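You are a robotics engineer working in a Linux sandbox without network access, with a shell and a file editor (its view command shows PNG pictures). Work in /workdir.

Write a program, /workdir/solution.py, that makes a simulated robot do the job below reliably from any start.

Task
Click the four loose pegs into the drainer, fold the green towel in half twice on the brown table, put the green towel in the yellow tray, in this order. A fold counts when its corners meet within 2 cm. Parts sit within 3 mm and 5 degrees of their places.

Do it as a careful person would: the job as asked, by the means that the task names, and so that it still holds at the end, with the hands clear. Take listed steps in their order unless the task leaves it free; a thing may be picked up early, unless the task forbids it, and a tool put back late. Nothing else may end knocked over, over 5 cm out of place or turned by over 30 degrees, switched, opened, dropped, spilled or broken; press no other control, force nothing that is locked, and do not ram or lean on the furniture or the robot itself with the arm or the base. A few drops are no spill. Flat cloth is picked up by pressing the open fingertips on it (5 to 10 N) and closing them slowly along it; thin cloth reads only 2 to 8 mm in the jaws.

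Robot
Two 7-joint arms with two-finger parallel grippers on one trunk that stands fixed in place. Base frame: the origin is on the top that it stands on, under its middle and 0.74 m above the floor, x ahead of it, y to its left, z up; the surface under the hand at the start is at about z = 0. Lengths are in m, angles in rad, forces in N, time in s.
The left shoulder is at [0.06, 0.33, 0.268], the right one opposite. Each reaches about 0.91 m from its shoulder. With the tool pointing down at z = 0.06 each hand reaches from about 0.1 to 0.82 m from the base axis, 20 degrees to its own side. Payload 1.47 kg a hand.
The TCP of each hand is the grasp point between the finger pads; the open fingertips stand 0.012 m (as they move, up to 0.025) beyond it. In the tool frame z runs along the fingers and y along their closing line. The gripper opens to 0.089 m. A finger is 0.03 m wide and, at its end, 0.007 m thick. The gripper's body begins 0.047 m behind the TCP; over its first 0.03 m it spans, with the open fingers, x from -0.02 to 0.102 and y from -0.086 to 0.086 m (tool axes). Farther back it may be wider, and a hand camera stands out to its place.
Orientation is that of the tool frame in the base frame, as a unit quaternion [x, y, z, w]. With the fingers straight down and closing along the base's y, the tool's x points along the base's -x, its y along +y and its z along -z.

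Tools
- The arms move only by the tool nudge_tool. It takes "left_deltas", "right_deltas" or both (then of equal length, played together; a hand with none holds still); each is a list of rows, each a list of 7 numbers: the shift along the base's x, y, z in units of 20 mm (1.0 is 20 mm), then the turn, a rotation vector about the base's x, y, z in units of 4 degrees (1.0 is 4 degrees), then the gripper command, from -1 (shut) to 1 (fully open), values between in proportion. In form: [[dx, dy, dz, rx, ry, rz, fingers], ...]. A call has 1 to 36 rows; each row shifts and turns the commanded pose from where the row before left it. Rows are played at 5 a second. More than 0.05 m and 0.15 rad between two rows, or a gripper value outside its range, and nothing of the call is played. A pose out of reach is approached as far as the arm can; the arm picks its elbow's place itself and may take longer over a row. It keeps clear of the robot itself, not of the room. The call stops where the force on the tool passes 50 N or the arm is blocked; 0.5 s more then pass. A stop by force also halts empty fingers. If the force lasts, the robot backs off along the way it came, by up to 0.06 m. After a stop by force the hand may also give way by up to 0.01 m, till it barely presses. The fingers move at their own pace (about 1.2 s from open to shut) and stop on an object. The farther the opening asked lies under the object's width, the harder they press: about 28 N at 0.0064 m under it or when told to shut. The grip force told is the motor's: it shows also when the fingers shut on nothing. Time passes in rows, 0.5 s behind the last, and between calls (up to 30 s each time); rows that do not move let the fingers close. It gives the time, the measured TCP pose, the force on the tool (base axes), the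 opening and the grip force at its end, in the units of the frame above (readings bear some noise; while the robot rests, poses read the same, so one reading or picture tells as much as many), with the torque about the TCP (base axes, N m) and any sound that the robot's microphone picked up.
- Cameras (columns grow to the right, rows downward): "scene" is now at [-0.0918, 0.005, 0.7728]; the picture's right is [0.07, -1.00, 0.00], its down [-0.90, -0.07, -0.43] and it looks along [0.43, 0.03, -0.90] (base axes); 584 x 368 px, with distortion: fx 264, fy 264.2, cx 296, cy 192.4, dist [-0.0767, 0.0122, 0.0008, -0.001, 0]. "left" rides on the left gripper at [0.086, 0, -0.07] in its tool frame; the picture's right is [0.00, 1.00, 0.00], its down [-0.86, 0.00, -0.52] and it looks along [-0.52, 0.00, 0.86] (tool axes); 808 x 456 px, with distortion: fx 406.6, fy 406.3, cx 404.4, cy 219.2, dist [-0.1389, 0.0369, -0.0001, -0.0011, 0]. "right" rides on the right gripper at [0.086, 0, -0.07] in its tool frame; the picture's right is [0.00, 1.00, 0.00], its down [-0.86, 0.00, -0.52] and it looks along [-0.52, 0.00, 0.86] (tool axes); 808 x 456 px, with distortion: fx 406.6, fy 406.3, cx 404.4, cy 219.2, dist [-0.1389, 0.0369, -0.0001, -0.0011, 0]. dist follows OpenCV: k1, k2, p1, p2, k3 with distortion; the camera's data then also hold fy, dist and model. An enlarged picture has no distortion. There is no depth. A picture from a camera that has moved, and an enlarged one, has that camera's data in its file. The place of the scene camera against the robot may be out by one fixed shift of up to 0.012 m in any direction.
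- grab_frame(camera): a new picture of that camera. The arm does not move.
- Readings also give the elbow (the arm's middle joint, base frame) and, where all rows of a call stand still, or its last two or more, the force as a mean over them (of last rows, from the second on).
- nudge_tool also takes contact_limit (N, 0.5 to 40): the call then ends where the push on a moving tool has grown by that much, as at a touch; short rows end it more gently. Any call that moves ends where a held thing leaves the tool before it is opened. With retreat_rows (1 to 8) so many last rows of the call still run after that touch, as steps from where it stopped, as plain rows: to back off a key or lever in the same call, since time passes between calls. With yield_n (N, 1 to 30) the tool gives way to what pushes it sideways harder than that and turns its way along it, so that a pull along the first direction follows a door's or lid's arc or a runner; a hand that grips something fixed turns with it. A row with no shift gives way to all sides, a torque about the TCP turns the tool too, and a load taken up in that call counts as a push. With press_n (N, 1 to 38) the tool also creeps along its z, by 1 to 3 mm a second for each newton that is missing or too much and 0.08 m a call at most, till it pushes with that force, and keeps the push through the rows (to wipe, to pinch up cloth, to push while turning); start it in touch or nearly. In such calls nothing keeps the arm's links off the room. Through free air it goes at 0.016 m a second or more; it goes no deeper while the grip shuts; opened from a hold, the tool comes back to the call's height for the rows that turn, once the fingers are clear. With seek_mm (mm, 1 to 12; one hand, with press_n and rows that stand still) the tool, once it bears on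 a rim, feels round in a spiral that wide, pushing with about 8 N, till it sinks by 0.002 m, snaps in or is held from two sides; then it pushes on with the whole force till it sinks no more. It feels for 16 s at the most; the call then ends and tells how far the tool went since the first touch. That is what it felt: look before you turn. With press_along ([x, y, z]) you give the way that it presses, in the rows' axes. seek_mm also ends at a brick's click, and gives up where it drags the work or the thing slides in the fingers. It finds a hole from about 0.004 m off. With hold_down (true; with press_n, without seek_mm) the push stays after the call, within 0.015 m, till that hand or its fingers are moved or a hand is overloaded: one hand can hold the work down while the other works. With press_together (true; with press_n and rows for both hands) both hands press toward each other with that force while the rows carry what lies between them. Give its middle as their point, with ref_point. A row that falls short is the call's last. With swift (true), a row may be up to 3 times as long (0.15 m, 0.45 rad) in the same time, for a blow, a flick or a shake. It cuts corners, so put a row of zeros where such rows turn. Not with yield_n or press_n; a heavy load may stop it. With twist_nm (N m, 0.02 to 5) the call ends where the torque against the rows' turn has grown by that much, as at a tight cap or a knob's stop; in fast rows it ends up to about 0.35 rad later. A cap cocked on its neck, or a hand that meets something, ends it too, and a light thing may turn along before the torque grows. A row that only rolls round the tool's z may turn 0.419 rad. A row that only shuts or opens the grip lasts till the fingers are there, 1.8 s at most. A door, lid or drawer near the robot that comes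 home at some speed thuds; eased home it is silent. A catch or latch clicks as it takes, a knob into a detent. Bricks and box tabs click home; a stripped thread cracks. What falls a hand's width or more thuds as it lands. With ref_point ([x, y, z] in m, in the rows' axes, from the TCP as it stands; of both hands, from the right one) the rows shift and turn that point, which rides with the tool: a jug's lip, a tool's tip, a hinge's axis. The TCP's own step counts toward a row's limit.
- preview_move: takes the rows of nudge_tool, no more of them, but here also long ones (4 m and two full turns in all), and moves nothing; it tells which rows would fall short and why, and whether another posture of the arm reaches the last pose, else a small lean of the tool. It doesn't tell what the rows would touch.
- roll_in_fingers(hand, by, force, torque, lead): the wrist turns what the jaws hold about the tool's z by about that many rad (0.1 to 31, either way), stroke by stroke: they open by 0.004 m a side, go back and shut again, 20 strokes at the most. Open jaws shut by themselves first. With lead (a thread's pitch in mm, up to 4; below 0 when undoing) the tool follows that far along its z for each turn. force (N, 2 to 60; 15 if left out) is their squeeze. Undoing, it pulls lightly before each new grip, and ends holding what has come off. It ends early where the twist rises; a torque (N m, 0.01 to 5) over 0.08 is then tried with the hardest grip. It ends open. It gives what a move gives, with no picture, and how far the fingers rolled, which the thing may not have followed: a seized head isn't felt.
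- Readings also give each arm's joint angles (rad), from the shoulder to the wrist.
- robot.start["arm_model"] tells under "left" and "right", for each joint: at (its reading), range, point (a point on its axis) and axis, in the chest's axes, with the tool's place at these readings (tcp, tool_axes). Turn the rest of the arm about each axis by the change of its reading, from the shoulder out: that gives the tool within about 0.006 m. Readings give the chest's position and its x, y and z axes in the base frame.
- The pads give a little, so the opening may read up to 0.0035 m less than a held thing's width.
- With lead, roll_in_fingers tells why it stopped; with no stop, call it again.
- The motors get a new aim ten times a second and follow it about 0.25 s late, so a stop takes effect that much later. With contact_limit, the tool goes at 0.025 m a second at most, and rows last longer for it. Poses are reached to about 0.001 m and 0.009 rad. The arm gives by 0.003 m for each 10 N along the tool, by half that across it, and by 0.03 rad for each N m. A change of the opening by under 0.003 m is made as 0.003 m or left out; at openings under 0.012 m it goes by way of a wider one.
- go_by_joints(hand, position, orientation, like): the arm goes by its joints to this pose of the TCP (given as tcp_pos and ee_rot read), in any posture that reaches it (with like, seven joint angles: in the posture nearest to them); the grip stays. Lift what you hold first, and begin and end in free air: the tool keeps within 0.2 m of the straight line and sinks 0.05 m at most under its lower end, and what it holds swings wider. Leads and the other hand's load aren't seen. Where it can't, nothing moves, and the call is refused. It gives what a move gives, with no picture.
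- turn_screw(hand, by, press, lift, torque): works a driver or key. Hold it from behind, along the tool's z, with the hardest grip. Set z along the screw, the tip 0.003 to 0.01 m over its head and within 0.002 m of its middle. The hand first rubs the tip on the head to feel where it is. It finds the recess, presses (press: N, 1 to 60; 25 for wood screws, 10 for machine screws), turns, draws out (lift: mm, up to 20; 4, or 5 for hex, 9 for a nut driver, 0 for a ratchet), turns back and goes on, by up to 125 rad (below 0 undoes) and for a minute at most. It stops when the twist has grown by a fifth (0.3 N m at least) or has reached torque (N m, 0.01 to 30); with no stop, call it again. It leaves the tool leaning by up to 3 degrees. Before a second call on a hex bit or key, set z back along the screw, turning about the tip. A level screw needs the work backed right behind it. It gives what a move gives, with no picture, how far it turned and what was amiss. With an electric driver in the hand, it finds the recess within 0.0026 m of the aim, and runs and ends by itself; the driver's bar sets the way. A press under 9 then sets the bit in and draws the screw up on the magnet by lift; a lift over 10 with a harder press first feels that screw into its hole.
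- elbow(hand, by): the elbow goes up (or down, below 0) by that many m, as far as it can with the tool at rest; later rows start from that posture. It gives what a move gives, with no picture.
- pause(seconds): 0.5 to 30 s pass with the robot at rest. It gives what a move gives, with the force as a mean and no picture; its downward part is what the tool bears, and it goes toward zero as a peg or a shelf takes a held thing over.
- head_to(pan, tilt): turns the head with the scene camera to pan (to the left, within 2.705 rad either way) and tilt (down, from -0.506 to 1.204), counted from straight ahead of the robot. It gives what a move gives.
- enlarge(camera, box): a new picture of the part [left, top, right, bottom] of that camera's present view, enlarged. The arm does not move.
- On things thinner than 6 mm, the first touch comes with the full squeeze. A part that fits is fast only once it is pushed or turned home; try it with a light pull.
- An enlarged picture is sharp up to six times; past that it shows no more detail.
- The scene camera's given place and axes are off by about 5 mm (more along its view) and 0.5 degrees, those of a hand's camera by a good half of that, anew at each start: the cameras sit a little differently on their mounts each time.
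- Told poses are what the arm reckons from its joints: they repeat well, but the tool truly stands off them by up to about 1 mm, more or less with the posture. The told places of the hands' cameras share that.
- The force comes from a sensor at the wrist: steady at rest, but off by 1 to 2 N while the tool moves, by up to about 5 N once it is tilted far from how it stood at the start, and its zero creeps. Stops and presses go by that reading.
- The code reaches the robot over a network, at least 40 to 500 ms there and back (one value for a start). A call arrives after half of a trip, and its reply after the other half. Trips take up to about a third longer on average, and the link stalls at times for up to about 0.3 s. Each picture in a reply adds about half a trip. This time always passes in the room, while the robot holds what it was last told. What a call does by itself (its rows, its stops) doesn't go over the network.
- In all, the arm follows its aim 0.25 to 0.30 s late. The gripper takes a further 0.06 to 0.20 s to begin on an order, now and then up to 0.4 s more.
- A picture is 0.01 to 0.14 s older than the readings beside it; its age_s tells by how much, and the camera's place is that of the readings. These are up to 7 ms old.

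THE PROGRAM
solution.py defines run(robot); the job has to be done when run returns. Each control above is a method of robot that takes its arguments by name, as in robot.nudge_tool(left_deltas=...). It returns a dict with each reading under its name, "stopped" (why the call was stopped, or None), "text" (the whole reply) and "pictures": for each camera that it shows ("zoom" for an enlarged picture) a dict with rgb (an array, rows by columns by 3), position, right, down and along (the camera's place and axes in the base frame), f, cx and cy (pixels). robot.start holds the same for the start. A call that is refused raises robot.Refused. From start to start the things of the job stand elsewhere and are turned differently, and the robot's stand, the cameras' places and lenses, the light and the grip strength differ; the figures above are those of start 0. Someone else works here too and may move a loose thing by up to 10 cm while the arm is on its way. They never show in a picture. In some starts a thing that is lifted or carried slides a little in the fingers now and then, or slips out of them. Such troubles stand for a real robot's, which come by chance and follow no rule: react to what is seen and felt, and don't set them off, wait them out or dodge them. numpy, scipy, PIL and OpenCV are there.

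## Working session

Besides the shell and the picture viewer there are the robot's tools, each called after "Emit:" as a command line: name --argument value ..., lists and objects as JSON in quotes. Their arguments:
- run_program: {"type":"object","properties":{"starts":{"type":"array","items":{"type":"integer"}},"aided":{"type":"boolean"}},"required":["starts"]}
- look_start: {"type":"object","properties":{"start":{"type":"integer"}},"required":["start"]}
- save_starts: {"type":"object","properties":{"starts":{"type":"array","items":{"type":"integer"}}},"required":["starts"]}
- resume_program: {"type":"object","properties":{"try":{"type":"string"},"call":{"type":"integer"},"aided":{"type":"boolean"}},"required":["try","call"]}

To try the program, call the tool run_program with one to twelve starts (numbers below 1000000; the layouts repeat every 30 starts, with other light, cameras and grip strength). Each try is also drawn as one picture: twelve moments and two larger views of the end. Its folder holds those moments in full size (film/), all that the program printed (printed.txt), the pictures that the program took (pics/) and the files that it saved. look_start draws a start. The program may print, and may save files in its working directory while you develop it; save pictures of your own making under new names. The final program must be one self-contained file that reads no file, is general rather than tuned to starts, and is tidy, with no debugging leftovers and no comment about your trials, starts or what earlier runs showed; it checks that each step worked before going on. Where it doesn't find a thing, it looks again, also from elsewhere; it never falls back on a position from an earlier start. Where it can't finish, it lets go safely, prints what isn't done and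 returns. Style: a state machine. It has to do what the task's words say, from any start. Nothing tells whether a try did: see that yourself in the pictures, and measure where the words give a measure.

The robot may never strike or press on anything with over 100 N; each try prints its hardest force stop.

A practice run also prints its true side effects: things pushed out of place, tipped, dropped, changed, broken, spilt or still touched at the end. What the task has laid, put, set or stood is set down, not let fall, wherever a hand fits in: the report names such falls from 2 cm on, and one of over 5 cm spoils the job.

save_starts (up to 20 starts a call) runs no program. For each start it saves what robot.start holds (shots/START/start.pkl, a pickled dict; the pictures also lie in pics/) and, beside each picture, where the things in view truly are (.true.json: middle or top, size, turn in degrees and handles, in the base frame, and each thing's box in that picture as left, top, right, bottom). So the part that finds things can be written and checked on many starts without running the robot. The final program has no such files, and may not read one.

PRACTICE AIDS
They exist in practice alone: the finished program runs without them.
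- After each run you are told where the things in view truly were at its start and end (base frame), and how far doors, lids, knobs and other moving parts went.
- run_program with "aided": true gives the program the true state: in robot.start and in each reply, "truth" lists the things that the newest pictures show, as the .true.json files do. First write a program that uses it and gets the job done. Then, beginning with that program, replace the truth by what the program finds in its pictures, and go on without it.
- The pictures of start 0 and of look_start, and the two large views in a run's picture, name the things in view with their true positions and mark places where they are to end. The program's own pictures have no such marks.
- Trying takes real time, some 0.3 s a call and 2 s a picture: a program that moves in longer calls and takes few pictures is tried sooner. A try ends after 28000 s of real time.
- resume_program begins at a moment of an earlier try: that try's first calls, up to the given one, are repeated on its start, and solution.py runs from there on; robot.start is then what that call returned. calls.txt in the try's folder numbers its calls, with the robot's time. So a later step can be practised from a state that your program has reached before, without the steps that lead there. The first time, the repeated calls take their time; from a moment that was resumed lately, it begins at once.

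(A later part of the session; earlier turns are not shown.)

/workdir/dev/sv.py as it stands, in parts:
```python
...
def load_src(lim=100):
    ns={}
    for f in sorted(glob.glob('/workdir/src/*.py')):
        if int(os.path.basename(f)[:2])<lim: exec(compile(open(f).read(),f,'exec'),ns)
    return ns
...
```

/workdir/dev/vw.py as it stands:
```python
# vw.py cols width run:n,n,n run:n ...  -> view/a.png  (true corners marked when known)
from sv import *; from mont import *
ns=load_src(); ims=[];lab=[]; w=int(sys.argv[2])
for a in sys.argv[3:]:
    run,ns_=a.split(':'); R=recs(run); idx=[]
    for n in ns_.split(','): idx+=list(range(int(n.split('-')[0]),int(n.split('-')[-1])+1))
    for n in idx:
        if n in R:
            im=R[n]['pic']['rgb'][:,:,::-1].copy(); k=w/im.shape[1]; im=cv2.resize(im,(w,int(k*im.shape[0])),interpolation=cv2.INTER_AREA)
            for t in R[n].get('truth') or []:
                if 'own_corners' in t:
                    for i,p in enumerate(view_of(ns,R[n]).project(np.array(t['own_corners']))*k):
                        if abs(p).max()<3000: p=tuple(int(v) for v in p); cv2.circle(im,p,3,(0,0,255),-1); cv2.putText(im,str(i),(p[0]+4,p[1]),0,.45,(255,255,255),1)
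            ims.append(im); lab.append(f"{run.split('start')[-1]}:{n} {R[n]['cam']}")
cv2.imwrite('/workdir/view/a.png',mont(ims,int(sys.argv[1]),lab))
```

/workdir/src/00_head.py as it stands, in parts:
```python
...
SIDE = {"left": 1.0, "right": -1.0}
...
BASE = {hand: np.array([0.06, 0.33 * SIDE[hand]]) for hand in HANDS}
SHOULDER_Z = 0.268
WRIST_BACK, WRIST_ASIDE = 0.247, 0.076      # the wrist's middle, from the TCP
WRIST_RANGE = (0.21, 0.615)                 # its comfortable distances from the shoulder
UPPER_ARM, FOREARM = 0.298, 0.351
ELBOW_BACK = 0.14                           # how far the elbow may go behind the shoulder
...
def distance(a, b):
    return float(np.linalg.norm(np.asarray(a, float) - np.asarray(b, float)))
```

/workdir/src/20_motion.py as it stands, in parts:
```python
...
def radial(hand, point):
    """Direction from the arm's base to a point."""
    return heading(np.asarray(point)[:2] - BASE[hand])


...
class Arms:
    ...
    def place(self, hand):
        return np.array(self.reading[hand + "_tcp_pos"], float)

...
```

View /workdir/view/a.png

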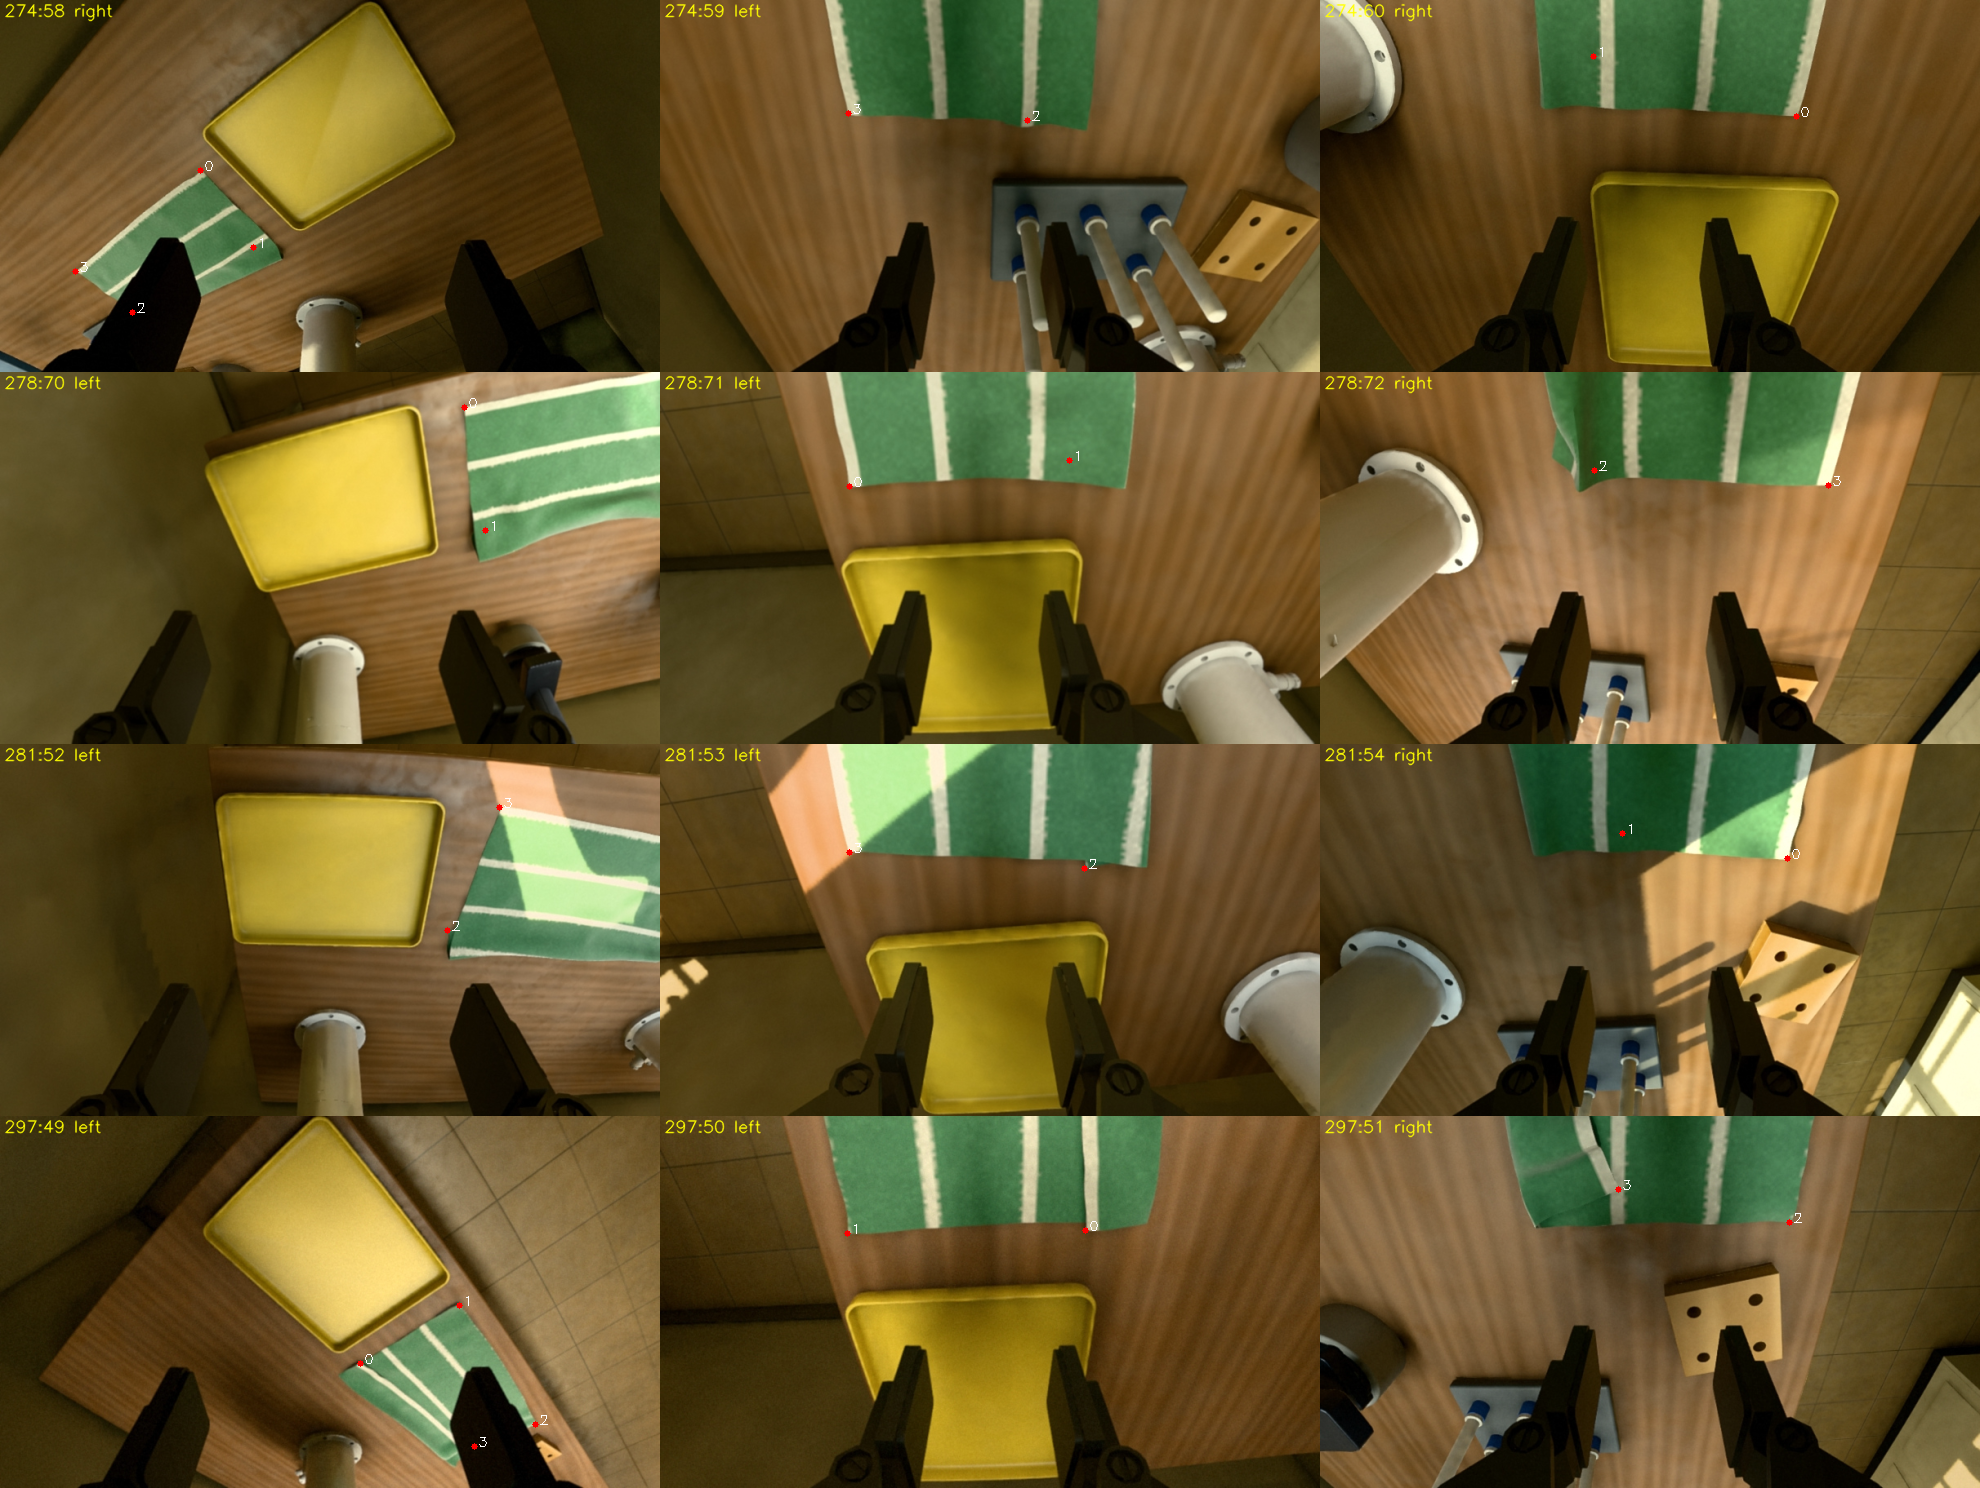

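```bash
cd /workdir; grep -H "stopped" runs/06[3-5]*/log.txt | cut -c1-170 | head -20; python - <<'E'
import glob,re,numpy as np
for f in sorted(glob.glob('/workdir/runs/06[3-5]*/elbows.txt')):
    s=int(f.split('start')[1].split('/')[0])
    R=[]
    for l in open(f):
        p=l.split(); 
        try: v=[eval(x) for x in p[2:8]]
        except: continue
        R.append((v[1][0],v[1][1],v[2][3],v[4][0],v[4][1],v[5][3]))
    R=np.array(R)
    print(s,s%30,'L minx %.2f maxy %.2f j4 %.2f | R minx %.2f miny %.2f j4 %.2f'%(R[:,0].min(),R[:,1].max(),R[:,2].max(),R[:,3].min(),R[:,4].min(),R[:,5].max()))
E
```

```text
runs/063_start210/log.txt:c43 t62 v12 stopped stopped in row 1 (right hand): the arm was blocked (upper arm on something outside); the commanded pose is now the measured 
runs/063_start210/log.txt:c43 t62 v12 SETBACK stopped in row 1 (right hand): the arm was blocked (upper arm on something outside); the commanded pose is now the measured 
runs/063_start210/log.txt:c46 t65 v13 stopped stopped in row 3 (right hand): the arm was blocked (upper arm on something outside); the commanded pose is now the measured 
runs/063_start210/log.txt:c46 t65 v13 SETBACK stopped in row 3 (right hand): the arm was blocked (upper arm on something outside); the commanded pose is now the measured 
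runs/063_start210/log.txt:c73 t100 v22 stopped stopped in row 7 (right hand): the force on the tool passed its limit at 50 N (the readings are from after the stop); the c
runs/063_start210/log.txt:c73 t100 v22 SETBACK stopped in row 7 (right hand): the force on the tool passed its limit at 50 N (the readings are from after the stop); the c
runs/063_start210/log.txt:c92 t126 v26 stopped stopped in row 6 (right hand): the arm was blocked (upper arm on something outside); the commanded pose is now the measured
runs/063_start210/log.txt:c92 t126 v26 SETBACK stopped in row 6 (right hand): the arm was blocked (upper arm on something outside); the commanded pose is now the measured
runs/063_start210/log.txt:c139 t194 v42 stopped stopped in row 4 (right hand): it sank and bears again, or is held from two sides; the commanded pose is now the measured 
runs/063_start210/log.txt:c139 t194 v42 SETBACK stopped in row 4 (right hand): it sank and bears again, or is held from two sides; the commanded pose is now the measured 
runs/063_start210/log.txt:c146 t204 v44 stopped stopped in row 5 (right hand): the arm was blocked (upper arm on something outside); the commanded pose is now the measure
runs/063_start210/log.txt:c146 t204 v44 SETBACK stopped in row 5 (right hand): the arm was blocked (upper arm on something outside); the commanded pose is now the measure
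runs/063_start210/log.txt:c185 t262 v55 stopped stopped in row 6 (right hand): the arm was blocked (upper arm on something outside); the commanded pose is now the measure
runs/063_start210/log.txt:c185 t262 v55 SETBACK stopped in row 6 (right hand): the arm was blocked (upper arm on something outside); the commanded pose is now the measure
runs/063_start211/log.txt:c133 t178 v28 stopped stopped in row 6 (left hand): the held thing left the tool; the commanded pose is now the measured one
runs/063_start214/log.txt:c186 t353 v36 stopped stopped in row 7 (right hand): the held thing left the tool; the commanded pose is now the measured one
runs/063_start217/log.txt:c252 t384 v46 stopped stopped in row 1 (left hand): the held thing left the tool; the commanded pose is now the measured one
runs/063_start217/log.txt:c252 t384 v46 SETBACK stopped in row 1 (left hand): the held thing left the tool; the commanded pose is now the measured one
runs/063_start220/log.txt:c165 t279 v34 stopped stopped in row 6 (left hand): the held thing left the tool; the commanded pose is now the measured one
runs/063_start220/log.txt:c346 t655 v66 stopped stopped in row 9 (right hand): the held thing left the tool; the commanded pose is now the measured one
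210 0 L minx -0.07 maxy 0.41 j4 2.88 | R minx -0.19 miny -0.40 j4 3.06
211 1 L minx -0.09 maxy 0.45 j4 3.04 | R minx -0.13 miny -0.40 j4 2.95
214 4 L minx -0.07 maxy 0.50 j4 2.90 | R minx -0.11 miny -0.45 j4 3.13
216 6 L minx -0.11 maxy 0.46 j4 2.99 | R minx -0.07 miny -0.39 j4 2.78
217 7 L minx -0.09 maxy 0.44 j4 2.95 | R minx -0.14 miny -0.46 j4 2.93
220 10 L minx -0.11 maxy 0.44 j4 3.10 | R minx -0.05 miny -0.35 j4 2.45
221 11 L minx -0.09 maxy 0.44 j4 2.95 | R minx -0.12 miny -0.46 j4 3.00
224 14 L minx -0.11 maxy 0.44 j4 3.04 | R minx -0.12 miny -0.45 j4 2.93
225 15 L minx -0.07 maxy 0.51 j4 2.96 | R minx -0.10 miny -0.43 j4 3.08
228 18 L minx -0.08 maxy 0.43 j4 2.92 | R minx -0.09 miny -0.45 j4 3.03
231 21 L minx -0.07 maxy 0.47 j4 3.01 | R minx -0.13 miny -0.47 j4 2.95
239 29 L minx -0.14 maxy 0.56 j4 3.07 | R minx -0.07 miny -0.44 j4 3.00
240 0 L minx -0.09 maxy 0.56 j4 3.01 | R minx -0.13 miny -0.42 j4 2.94
241 1 L minx -0.09 maxy 0.46 j4 3.04 | R minx -0.13 miny -0.39 j4 2.95
244 4 L minx -0.07 maxy 0.50 j4 2.90 | R minx -0.11 miny -0.45 j4 3.10
246 6 L minx -0.13 maxy 0.49 j4 3.06 | R minx -0.07 miny -0.39 j4 2.78
248 8 L minx -0.08 maxy 0.43 j4 2.98 | R minx -0.09 miny -0.45 j4 3.10
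250 10 L minx -0.13 maxy 0.44 j4 3.08 | R minx -0.05 miny -0.35 j4 2.45
253 13 L minx -0.11 maxy 0.55 j4 3.03 | R minx -0.08 miny -0.45 j4 3.04
255 15 L minx -0.08 maxy 0.51 j4 2.97 | R minx -0.11 miny -0.44 j4 3.08
257 17 L minx -0.07 maxy 0.46 j4 2.94 | R minx -0.13 miny -0.46 j4 3.01
259 19 L minx -0.07 maxy 0.46 j4 3.09 | R minx -0.13 miny -0.45 j4 2.95
262 22 L minx -0.11 maxy 0.53 j4 3.03 | R minx -0.08 miny -0.45 j4 3.11
267 27 L minx -0.14 maxy 0.50 j4 3.13 | R minx -0.05 miny -0.35 j4 2.45
270 0 L minx -0.07 maxy 0.41 j4 2.88 | R minx -0.12 miny -0.40 j4 2.94
271 1 L minx -0.09 maxy 0.44 j4 3.04 | R minx -0.13 miny -0.38 j4 2.95
272 2 L minx -0.09 maxy 0.50 j4 2.94 | R minx -0.14 miny -0.43 j4 2.96
274 4 L minx -0.07 maxy 0.50 j4 2.90 | R minx -0.10 miny -0.45 j4 3.07
275 5 L minx -0.19 maxy 0.56 j4 3.10 | R minx -0.09 miny -0.47 j4 2.96
276 6 L minx -0.10 maxy 0.41 j4 2.94 | R minx -0.07 miny -0.40 j4 2.78
278 8 L minx -0.08 maxy 0.44 j4 2.99 | R minx -0.09 miny -0.44 j4 3.09
280 10 L minx -0.11 maxy 0.44 j4 3.05 | R minx -0.05 miny -0.35 j4 2.45
281 11 L minx -0.09 maxy 0.48 j4 2.95 | R minx -0.12 miny -0.46 j4 3.08
284 14 L minx -0.12 maxy 0.44 j4 3.12 | R minx -0.07 miny -0.40 j4 2.79
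286 16 L minx -0.07 maxy 0.41 j4 2.79 | R minx -0.09 miny -0.44 j4 2.93
297 27 L minx -0.10 maxy 0.50 j4 3.11 | R minx -0.05 miny -0.35 j4 2.45
```

View /workdir/runs/065_start278/film.png

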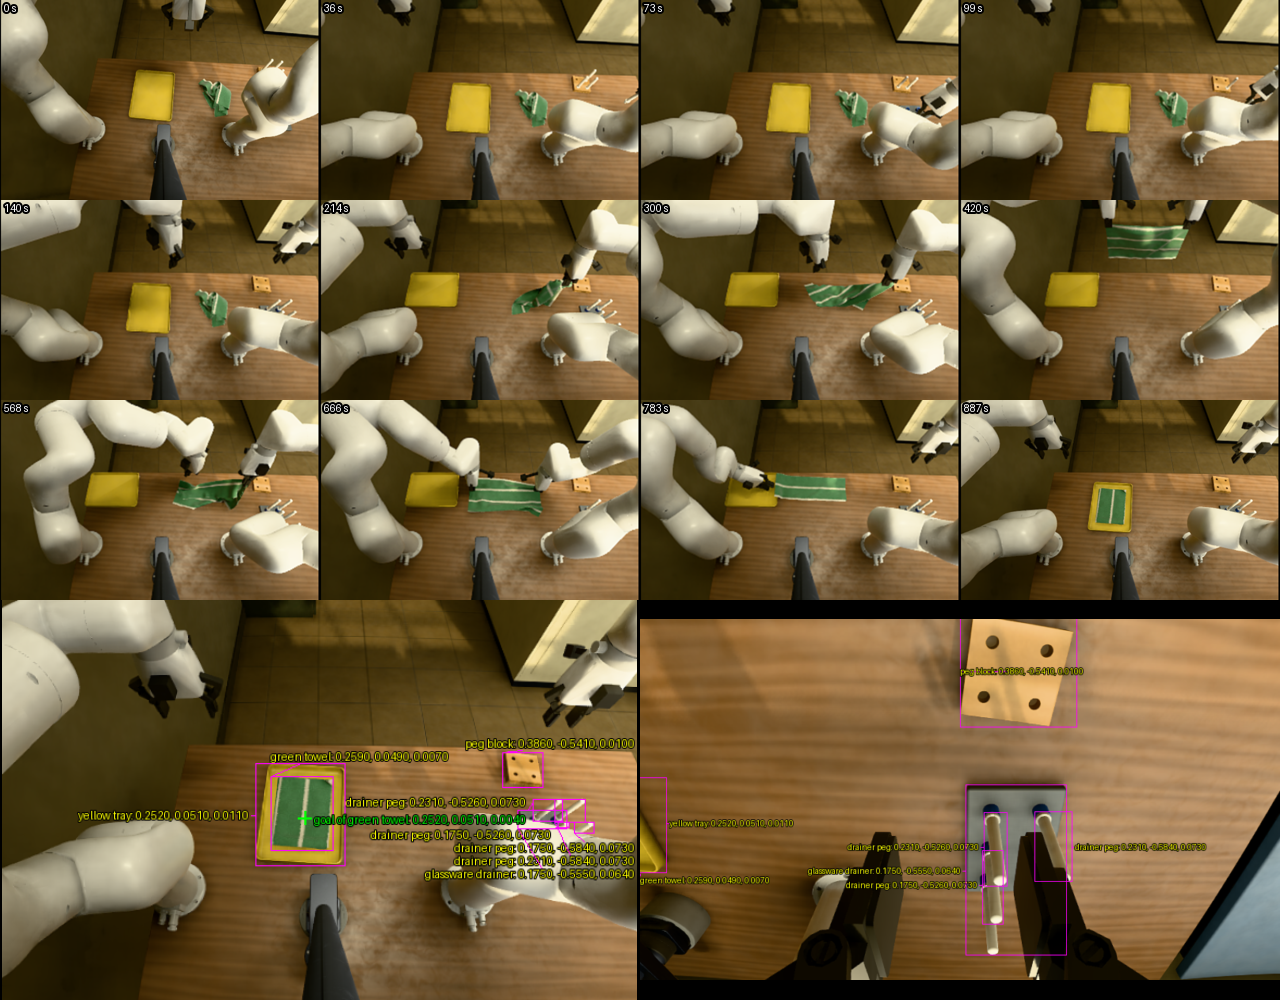

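```bash
cd /workdir; cat dev/ed.py; cat > /tmp/t.py <<'E'
import sys; sys.path.insert(0,'/workdir/dev')
from sv import *
ns=load_src(); globals().update({k:v for k,v in ns.items() if not k.startswith('__')})
def ln(hand,place,aside):
    leans = np.radians(sorted(range(-44, 61, 2), key=abs))
    out = distance(place[:2], BASE[hand]) - WRIST_BACK * np.sin(leans) - WRIST_ASIDE * np.cos(leans)
    up = place[2] - SHOULDER_Z + WRIST_BACK * np.cos(leans) - WRIST_ASIDE * np.sin(leans)
    wrist = np.hypot(out, up)
    spread = np.arccos(np.clip((UPPER_ARM ** 2 + wrist ** 2 - FOREARM ** 2) / (2 * UPPER_ARM * wrist), -1, 1))
    elbow = UPPER_ARM * np.cos(np.arctan2(up, out) + spread)
    sy=SIDE[hand]*np.sin(radial(hand,place))*elbow
    k=np.argmin(np.abs(wrist - np.clip(wrist, *WRIST_RANGE)) + np.maximum(-ELBOW_BACK - elbow, 0)+np.maximum(np.minimum(sy,-elbow)-aside,0))
    return round(np.degrees(leans[k])),round(elbow[k],3),round(sy[k],3)
for xy in((.25,.19),(.24,.12),(.24,.05),(.3,.2),(.3,.1),(.2,.1),(.1,.1),(.05,.2),(.3,.33)):
    print(xy,[(z,ln('left',np.array([*xy,z]),1),ln('left',np.array([*xy,z]),.055)) for z in(.04,.12,.24,.38)])
E
python /tmp/t.py
```

```text
def sub(f,a,b):
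    f='/workdir/'+f; s=open(f).read(); assert s.count(a)==1,(f,a,s.count(a)); open(f,'w').write(s.replace(a,b))
def between(f,a,b,new):
    f='/workdir/'+f; s=open(f).read(); assert s.count(a)==1,(f,a,s.count(a)); i=s.index(a); j=s.index(b,i) if b else len(s); open(f,'w').write(s[:i]+new+s[j:])
(0.25, 0.19) [(0.04, (-12, np.float64(-0.013), np.float64(0.008)), (-12, np.float64(-0.013), np.float64(0.008))), (0.12, (-6, np.float64(-0.123), np.float64(0.073)), (-12, np.float64(-0.092), np.float64(0.054))), (0.24, (-12, np.float64(-0.136), np.float64(0.081)), (-22, np.float64(-0.089), np.float64(0.053))), (0.38, (-10, np.float64(-0.132), np.float64(0.078)), (-20, np.float64(-0.091), np.float64(0.054)))]
(0.24, 0.12) [(0.04, (-2, np.float64(-0.007), np.float64(0.005)), (-2, np.float64(-0.007), np.float64(0.005))), (0.12, (0, np.float64(-0.1), np.float64(0.076)), (-6, np.float64(-0.072), np.float64(0.055))), (0.24, (-2, np.float64(-0.139), np.float64(0.106)), (-18, np.float64(-0.065), np.float64(0.049))), (0.38, (0, np.float64(-0.137), np.float64(0.104)), (-16, np.float64(-0.07), np.float64(0.053)))]
(0.24, 0.05) [(0.04, (0, np.float64(0.04), np.float64(-0.034)), (0, np.float64(0.04), np.float64(-0.034))), (0.12, (0, np.float64(-0.034), np.float64(0.028)), (0, np.float64(-0.034), np.float64(0.028))), (0.24, (0, np.float64(-0.088), np.float64(0.074)), (-6, np.float64(-0.062), np.float64(0.052))), (0.38, (0, np.float64(-0.086), np.float64(0.073)), (-6, np.float64(-0.06), np.float64(0.051)))]
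(0.3, 0.2) [(0.04, (-4, np.float64(-0.005), np.float64(0.002)), (-4, np.float64(-0.005), np.float64(0.002))), (0.12, (0, np.float64(-0.104), np.float64(0.05)), (0, np.float64(-0.104), np.float64(0.05))), (0.24, (-4, np.float64(-0.134), np.float64(0.064)), (-10, np.float64(-0.106), np.float64(0.051))), (0.38, (-2, np.float64(-0.132), np.float64(0.063)), (-8, np.float64(-0.107), np.float64(0.051)))]
(0.3, 0.1) [(0.04, (0, np.float64(0.04), np.float64(-0.028)), (0, np.float64(0.04), np.float64(-0.028))), (0.12, (0, np.float64(-0.034), np.float64(0.024)), (0, np.float64(-0.034), np.float64(0.024))), (0.24, (0, np.float64(-0.088), np.float64(0.061)), (-4, np.float64(-0.071), np.float64(0.049))), (0.38, (0, np.float64(-0.087), np.float64(0.06)), (-2, np.float64(-0.078), np.float64(0.054)))]
(0.2, 0.1) [(0.04, (-4, np.float64(-0.008), np.float64(0.007)), (-4, np.float64(-0.008), np.float64(0.007))), (0.12, (0, np.float64(-0.109), np.float64(0.093)), (-10, np.float64(-0.062), np.float64(0.053))), (0.24, (-4, np.float64(-0.138), np.float64(0.118)), (-20, np.float64(-0.063), np.float64(0.054))), (0.38, (-2, np.float64(-0.136), np.float64(0.116)), (-20, np.float64(-0.06), np.float64(0.051)))]
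(0.1, 0.1) [(0.04, (-12, np.float64(-0.016), np.float64(0.016)), (-12, np.float64(-0.016), np.float64(0.016))), (0.12, (-6, np.float64(-0.127), np.float64(0.125)), (-20, np.float64(-0.053), np.float64(0.052))), (0.24, (-12, np.float64(-0.139), np.float64(0.137)), (-30, np.float64(-0.053), np.float64(0.052))), (0.38, (-10, np.float64(-0.134), np.float64(0.132)), (-30, np.float64(-0.053), np.float64(0.052)))]
(0.05, 0.2) [(0.04, (-36, np.float64(0.004), np.float64(-0.004)), (-36, np.float64(0.004), np.float64(-0.004))), (0.12, (-30, np.float64(-0.12), np.float64(0.119)), (-42, np.float64(-0.043), np.float64(0.043))), (0.24, (-36, np.float64(-0.133), np.float64(0.133)), (-44, np.float64(-0.094), np.float64(0.094))), (0.38, (-34, np.float64(-0.133), np.float64(0.133)), (-44, np.float64(-0.098), np.float64(0.098)))]
(0.3, 0.33) [(0.04, (-12, np.float64(-0.009), np.float64(-0.0)), (-12, np.float64(-0.009), np.float64(-0.0))), (0.12, (-6, np.float64(-0.118), np.float64(-0.0)), (-6, np.float64(-0.118), np.float64(-0.0))), (0.24, (-12, np.float64(-0.132), np.float64(-0.0)), (-12, np.float64(-0.132), np.float64(-0.0))), (0.38, (-8, np.float64(-0.137), np.float64(-0.0)), (-8, np.float64(-0.137), np.float64(-0.0)))]
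```

```bash
cd /workdir/dev; python vw.py 4 495 065_start272:60,62,63,65 065_start271:54,56,57,59 065_start275:74,76,77,79; grep -h "excess\|overhang" ../runs/065_start297/log.txt; grep -n "PEG_STUB\|SOCKET_RIM *[=,]" ../src/30_things.py
```

```text
c329 t600 v61 overhang 0.014
c332 t602 v62 overhang 0.013
c342 t617 v64 overhang 0.0125
c352 t639 v67 excess 0.006773
c355 t641 v68 excess -0.003619
c369 t664 v73 overhang 0.0235
6:SOCKET_RIM, SOCKET_RADIUS = 0.0315, 0.0095
9:PEG_LENGTH, PEG_STUB, COLLAR_RADIUS = 0.095, 0.014, 0.009
```

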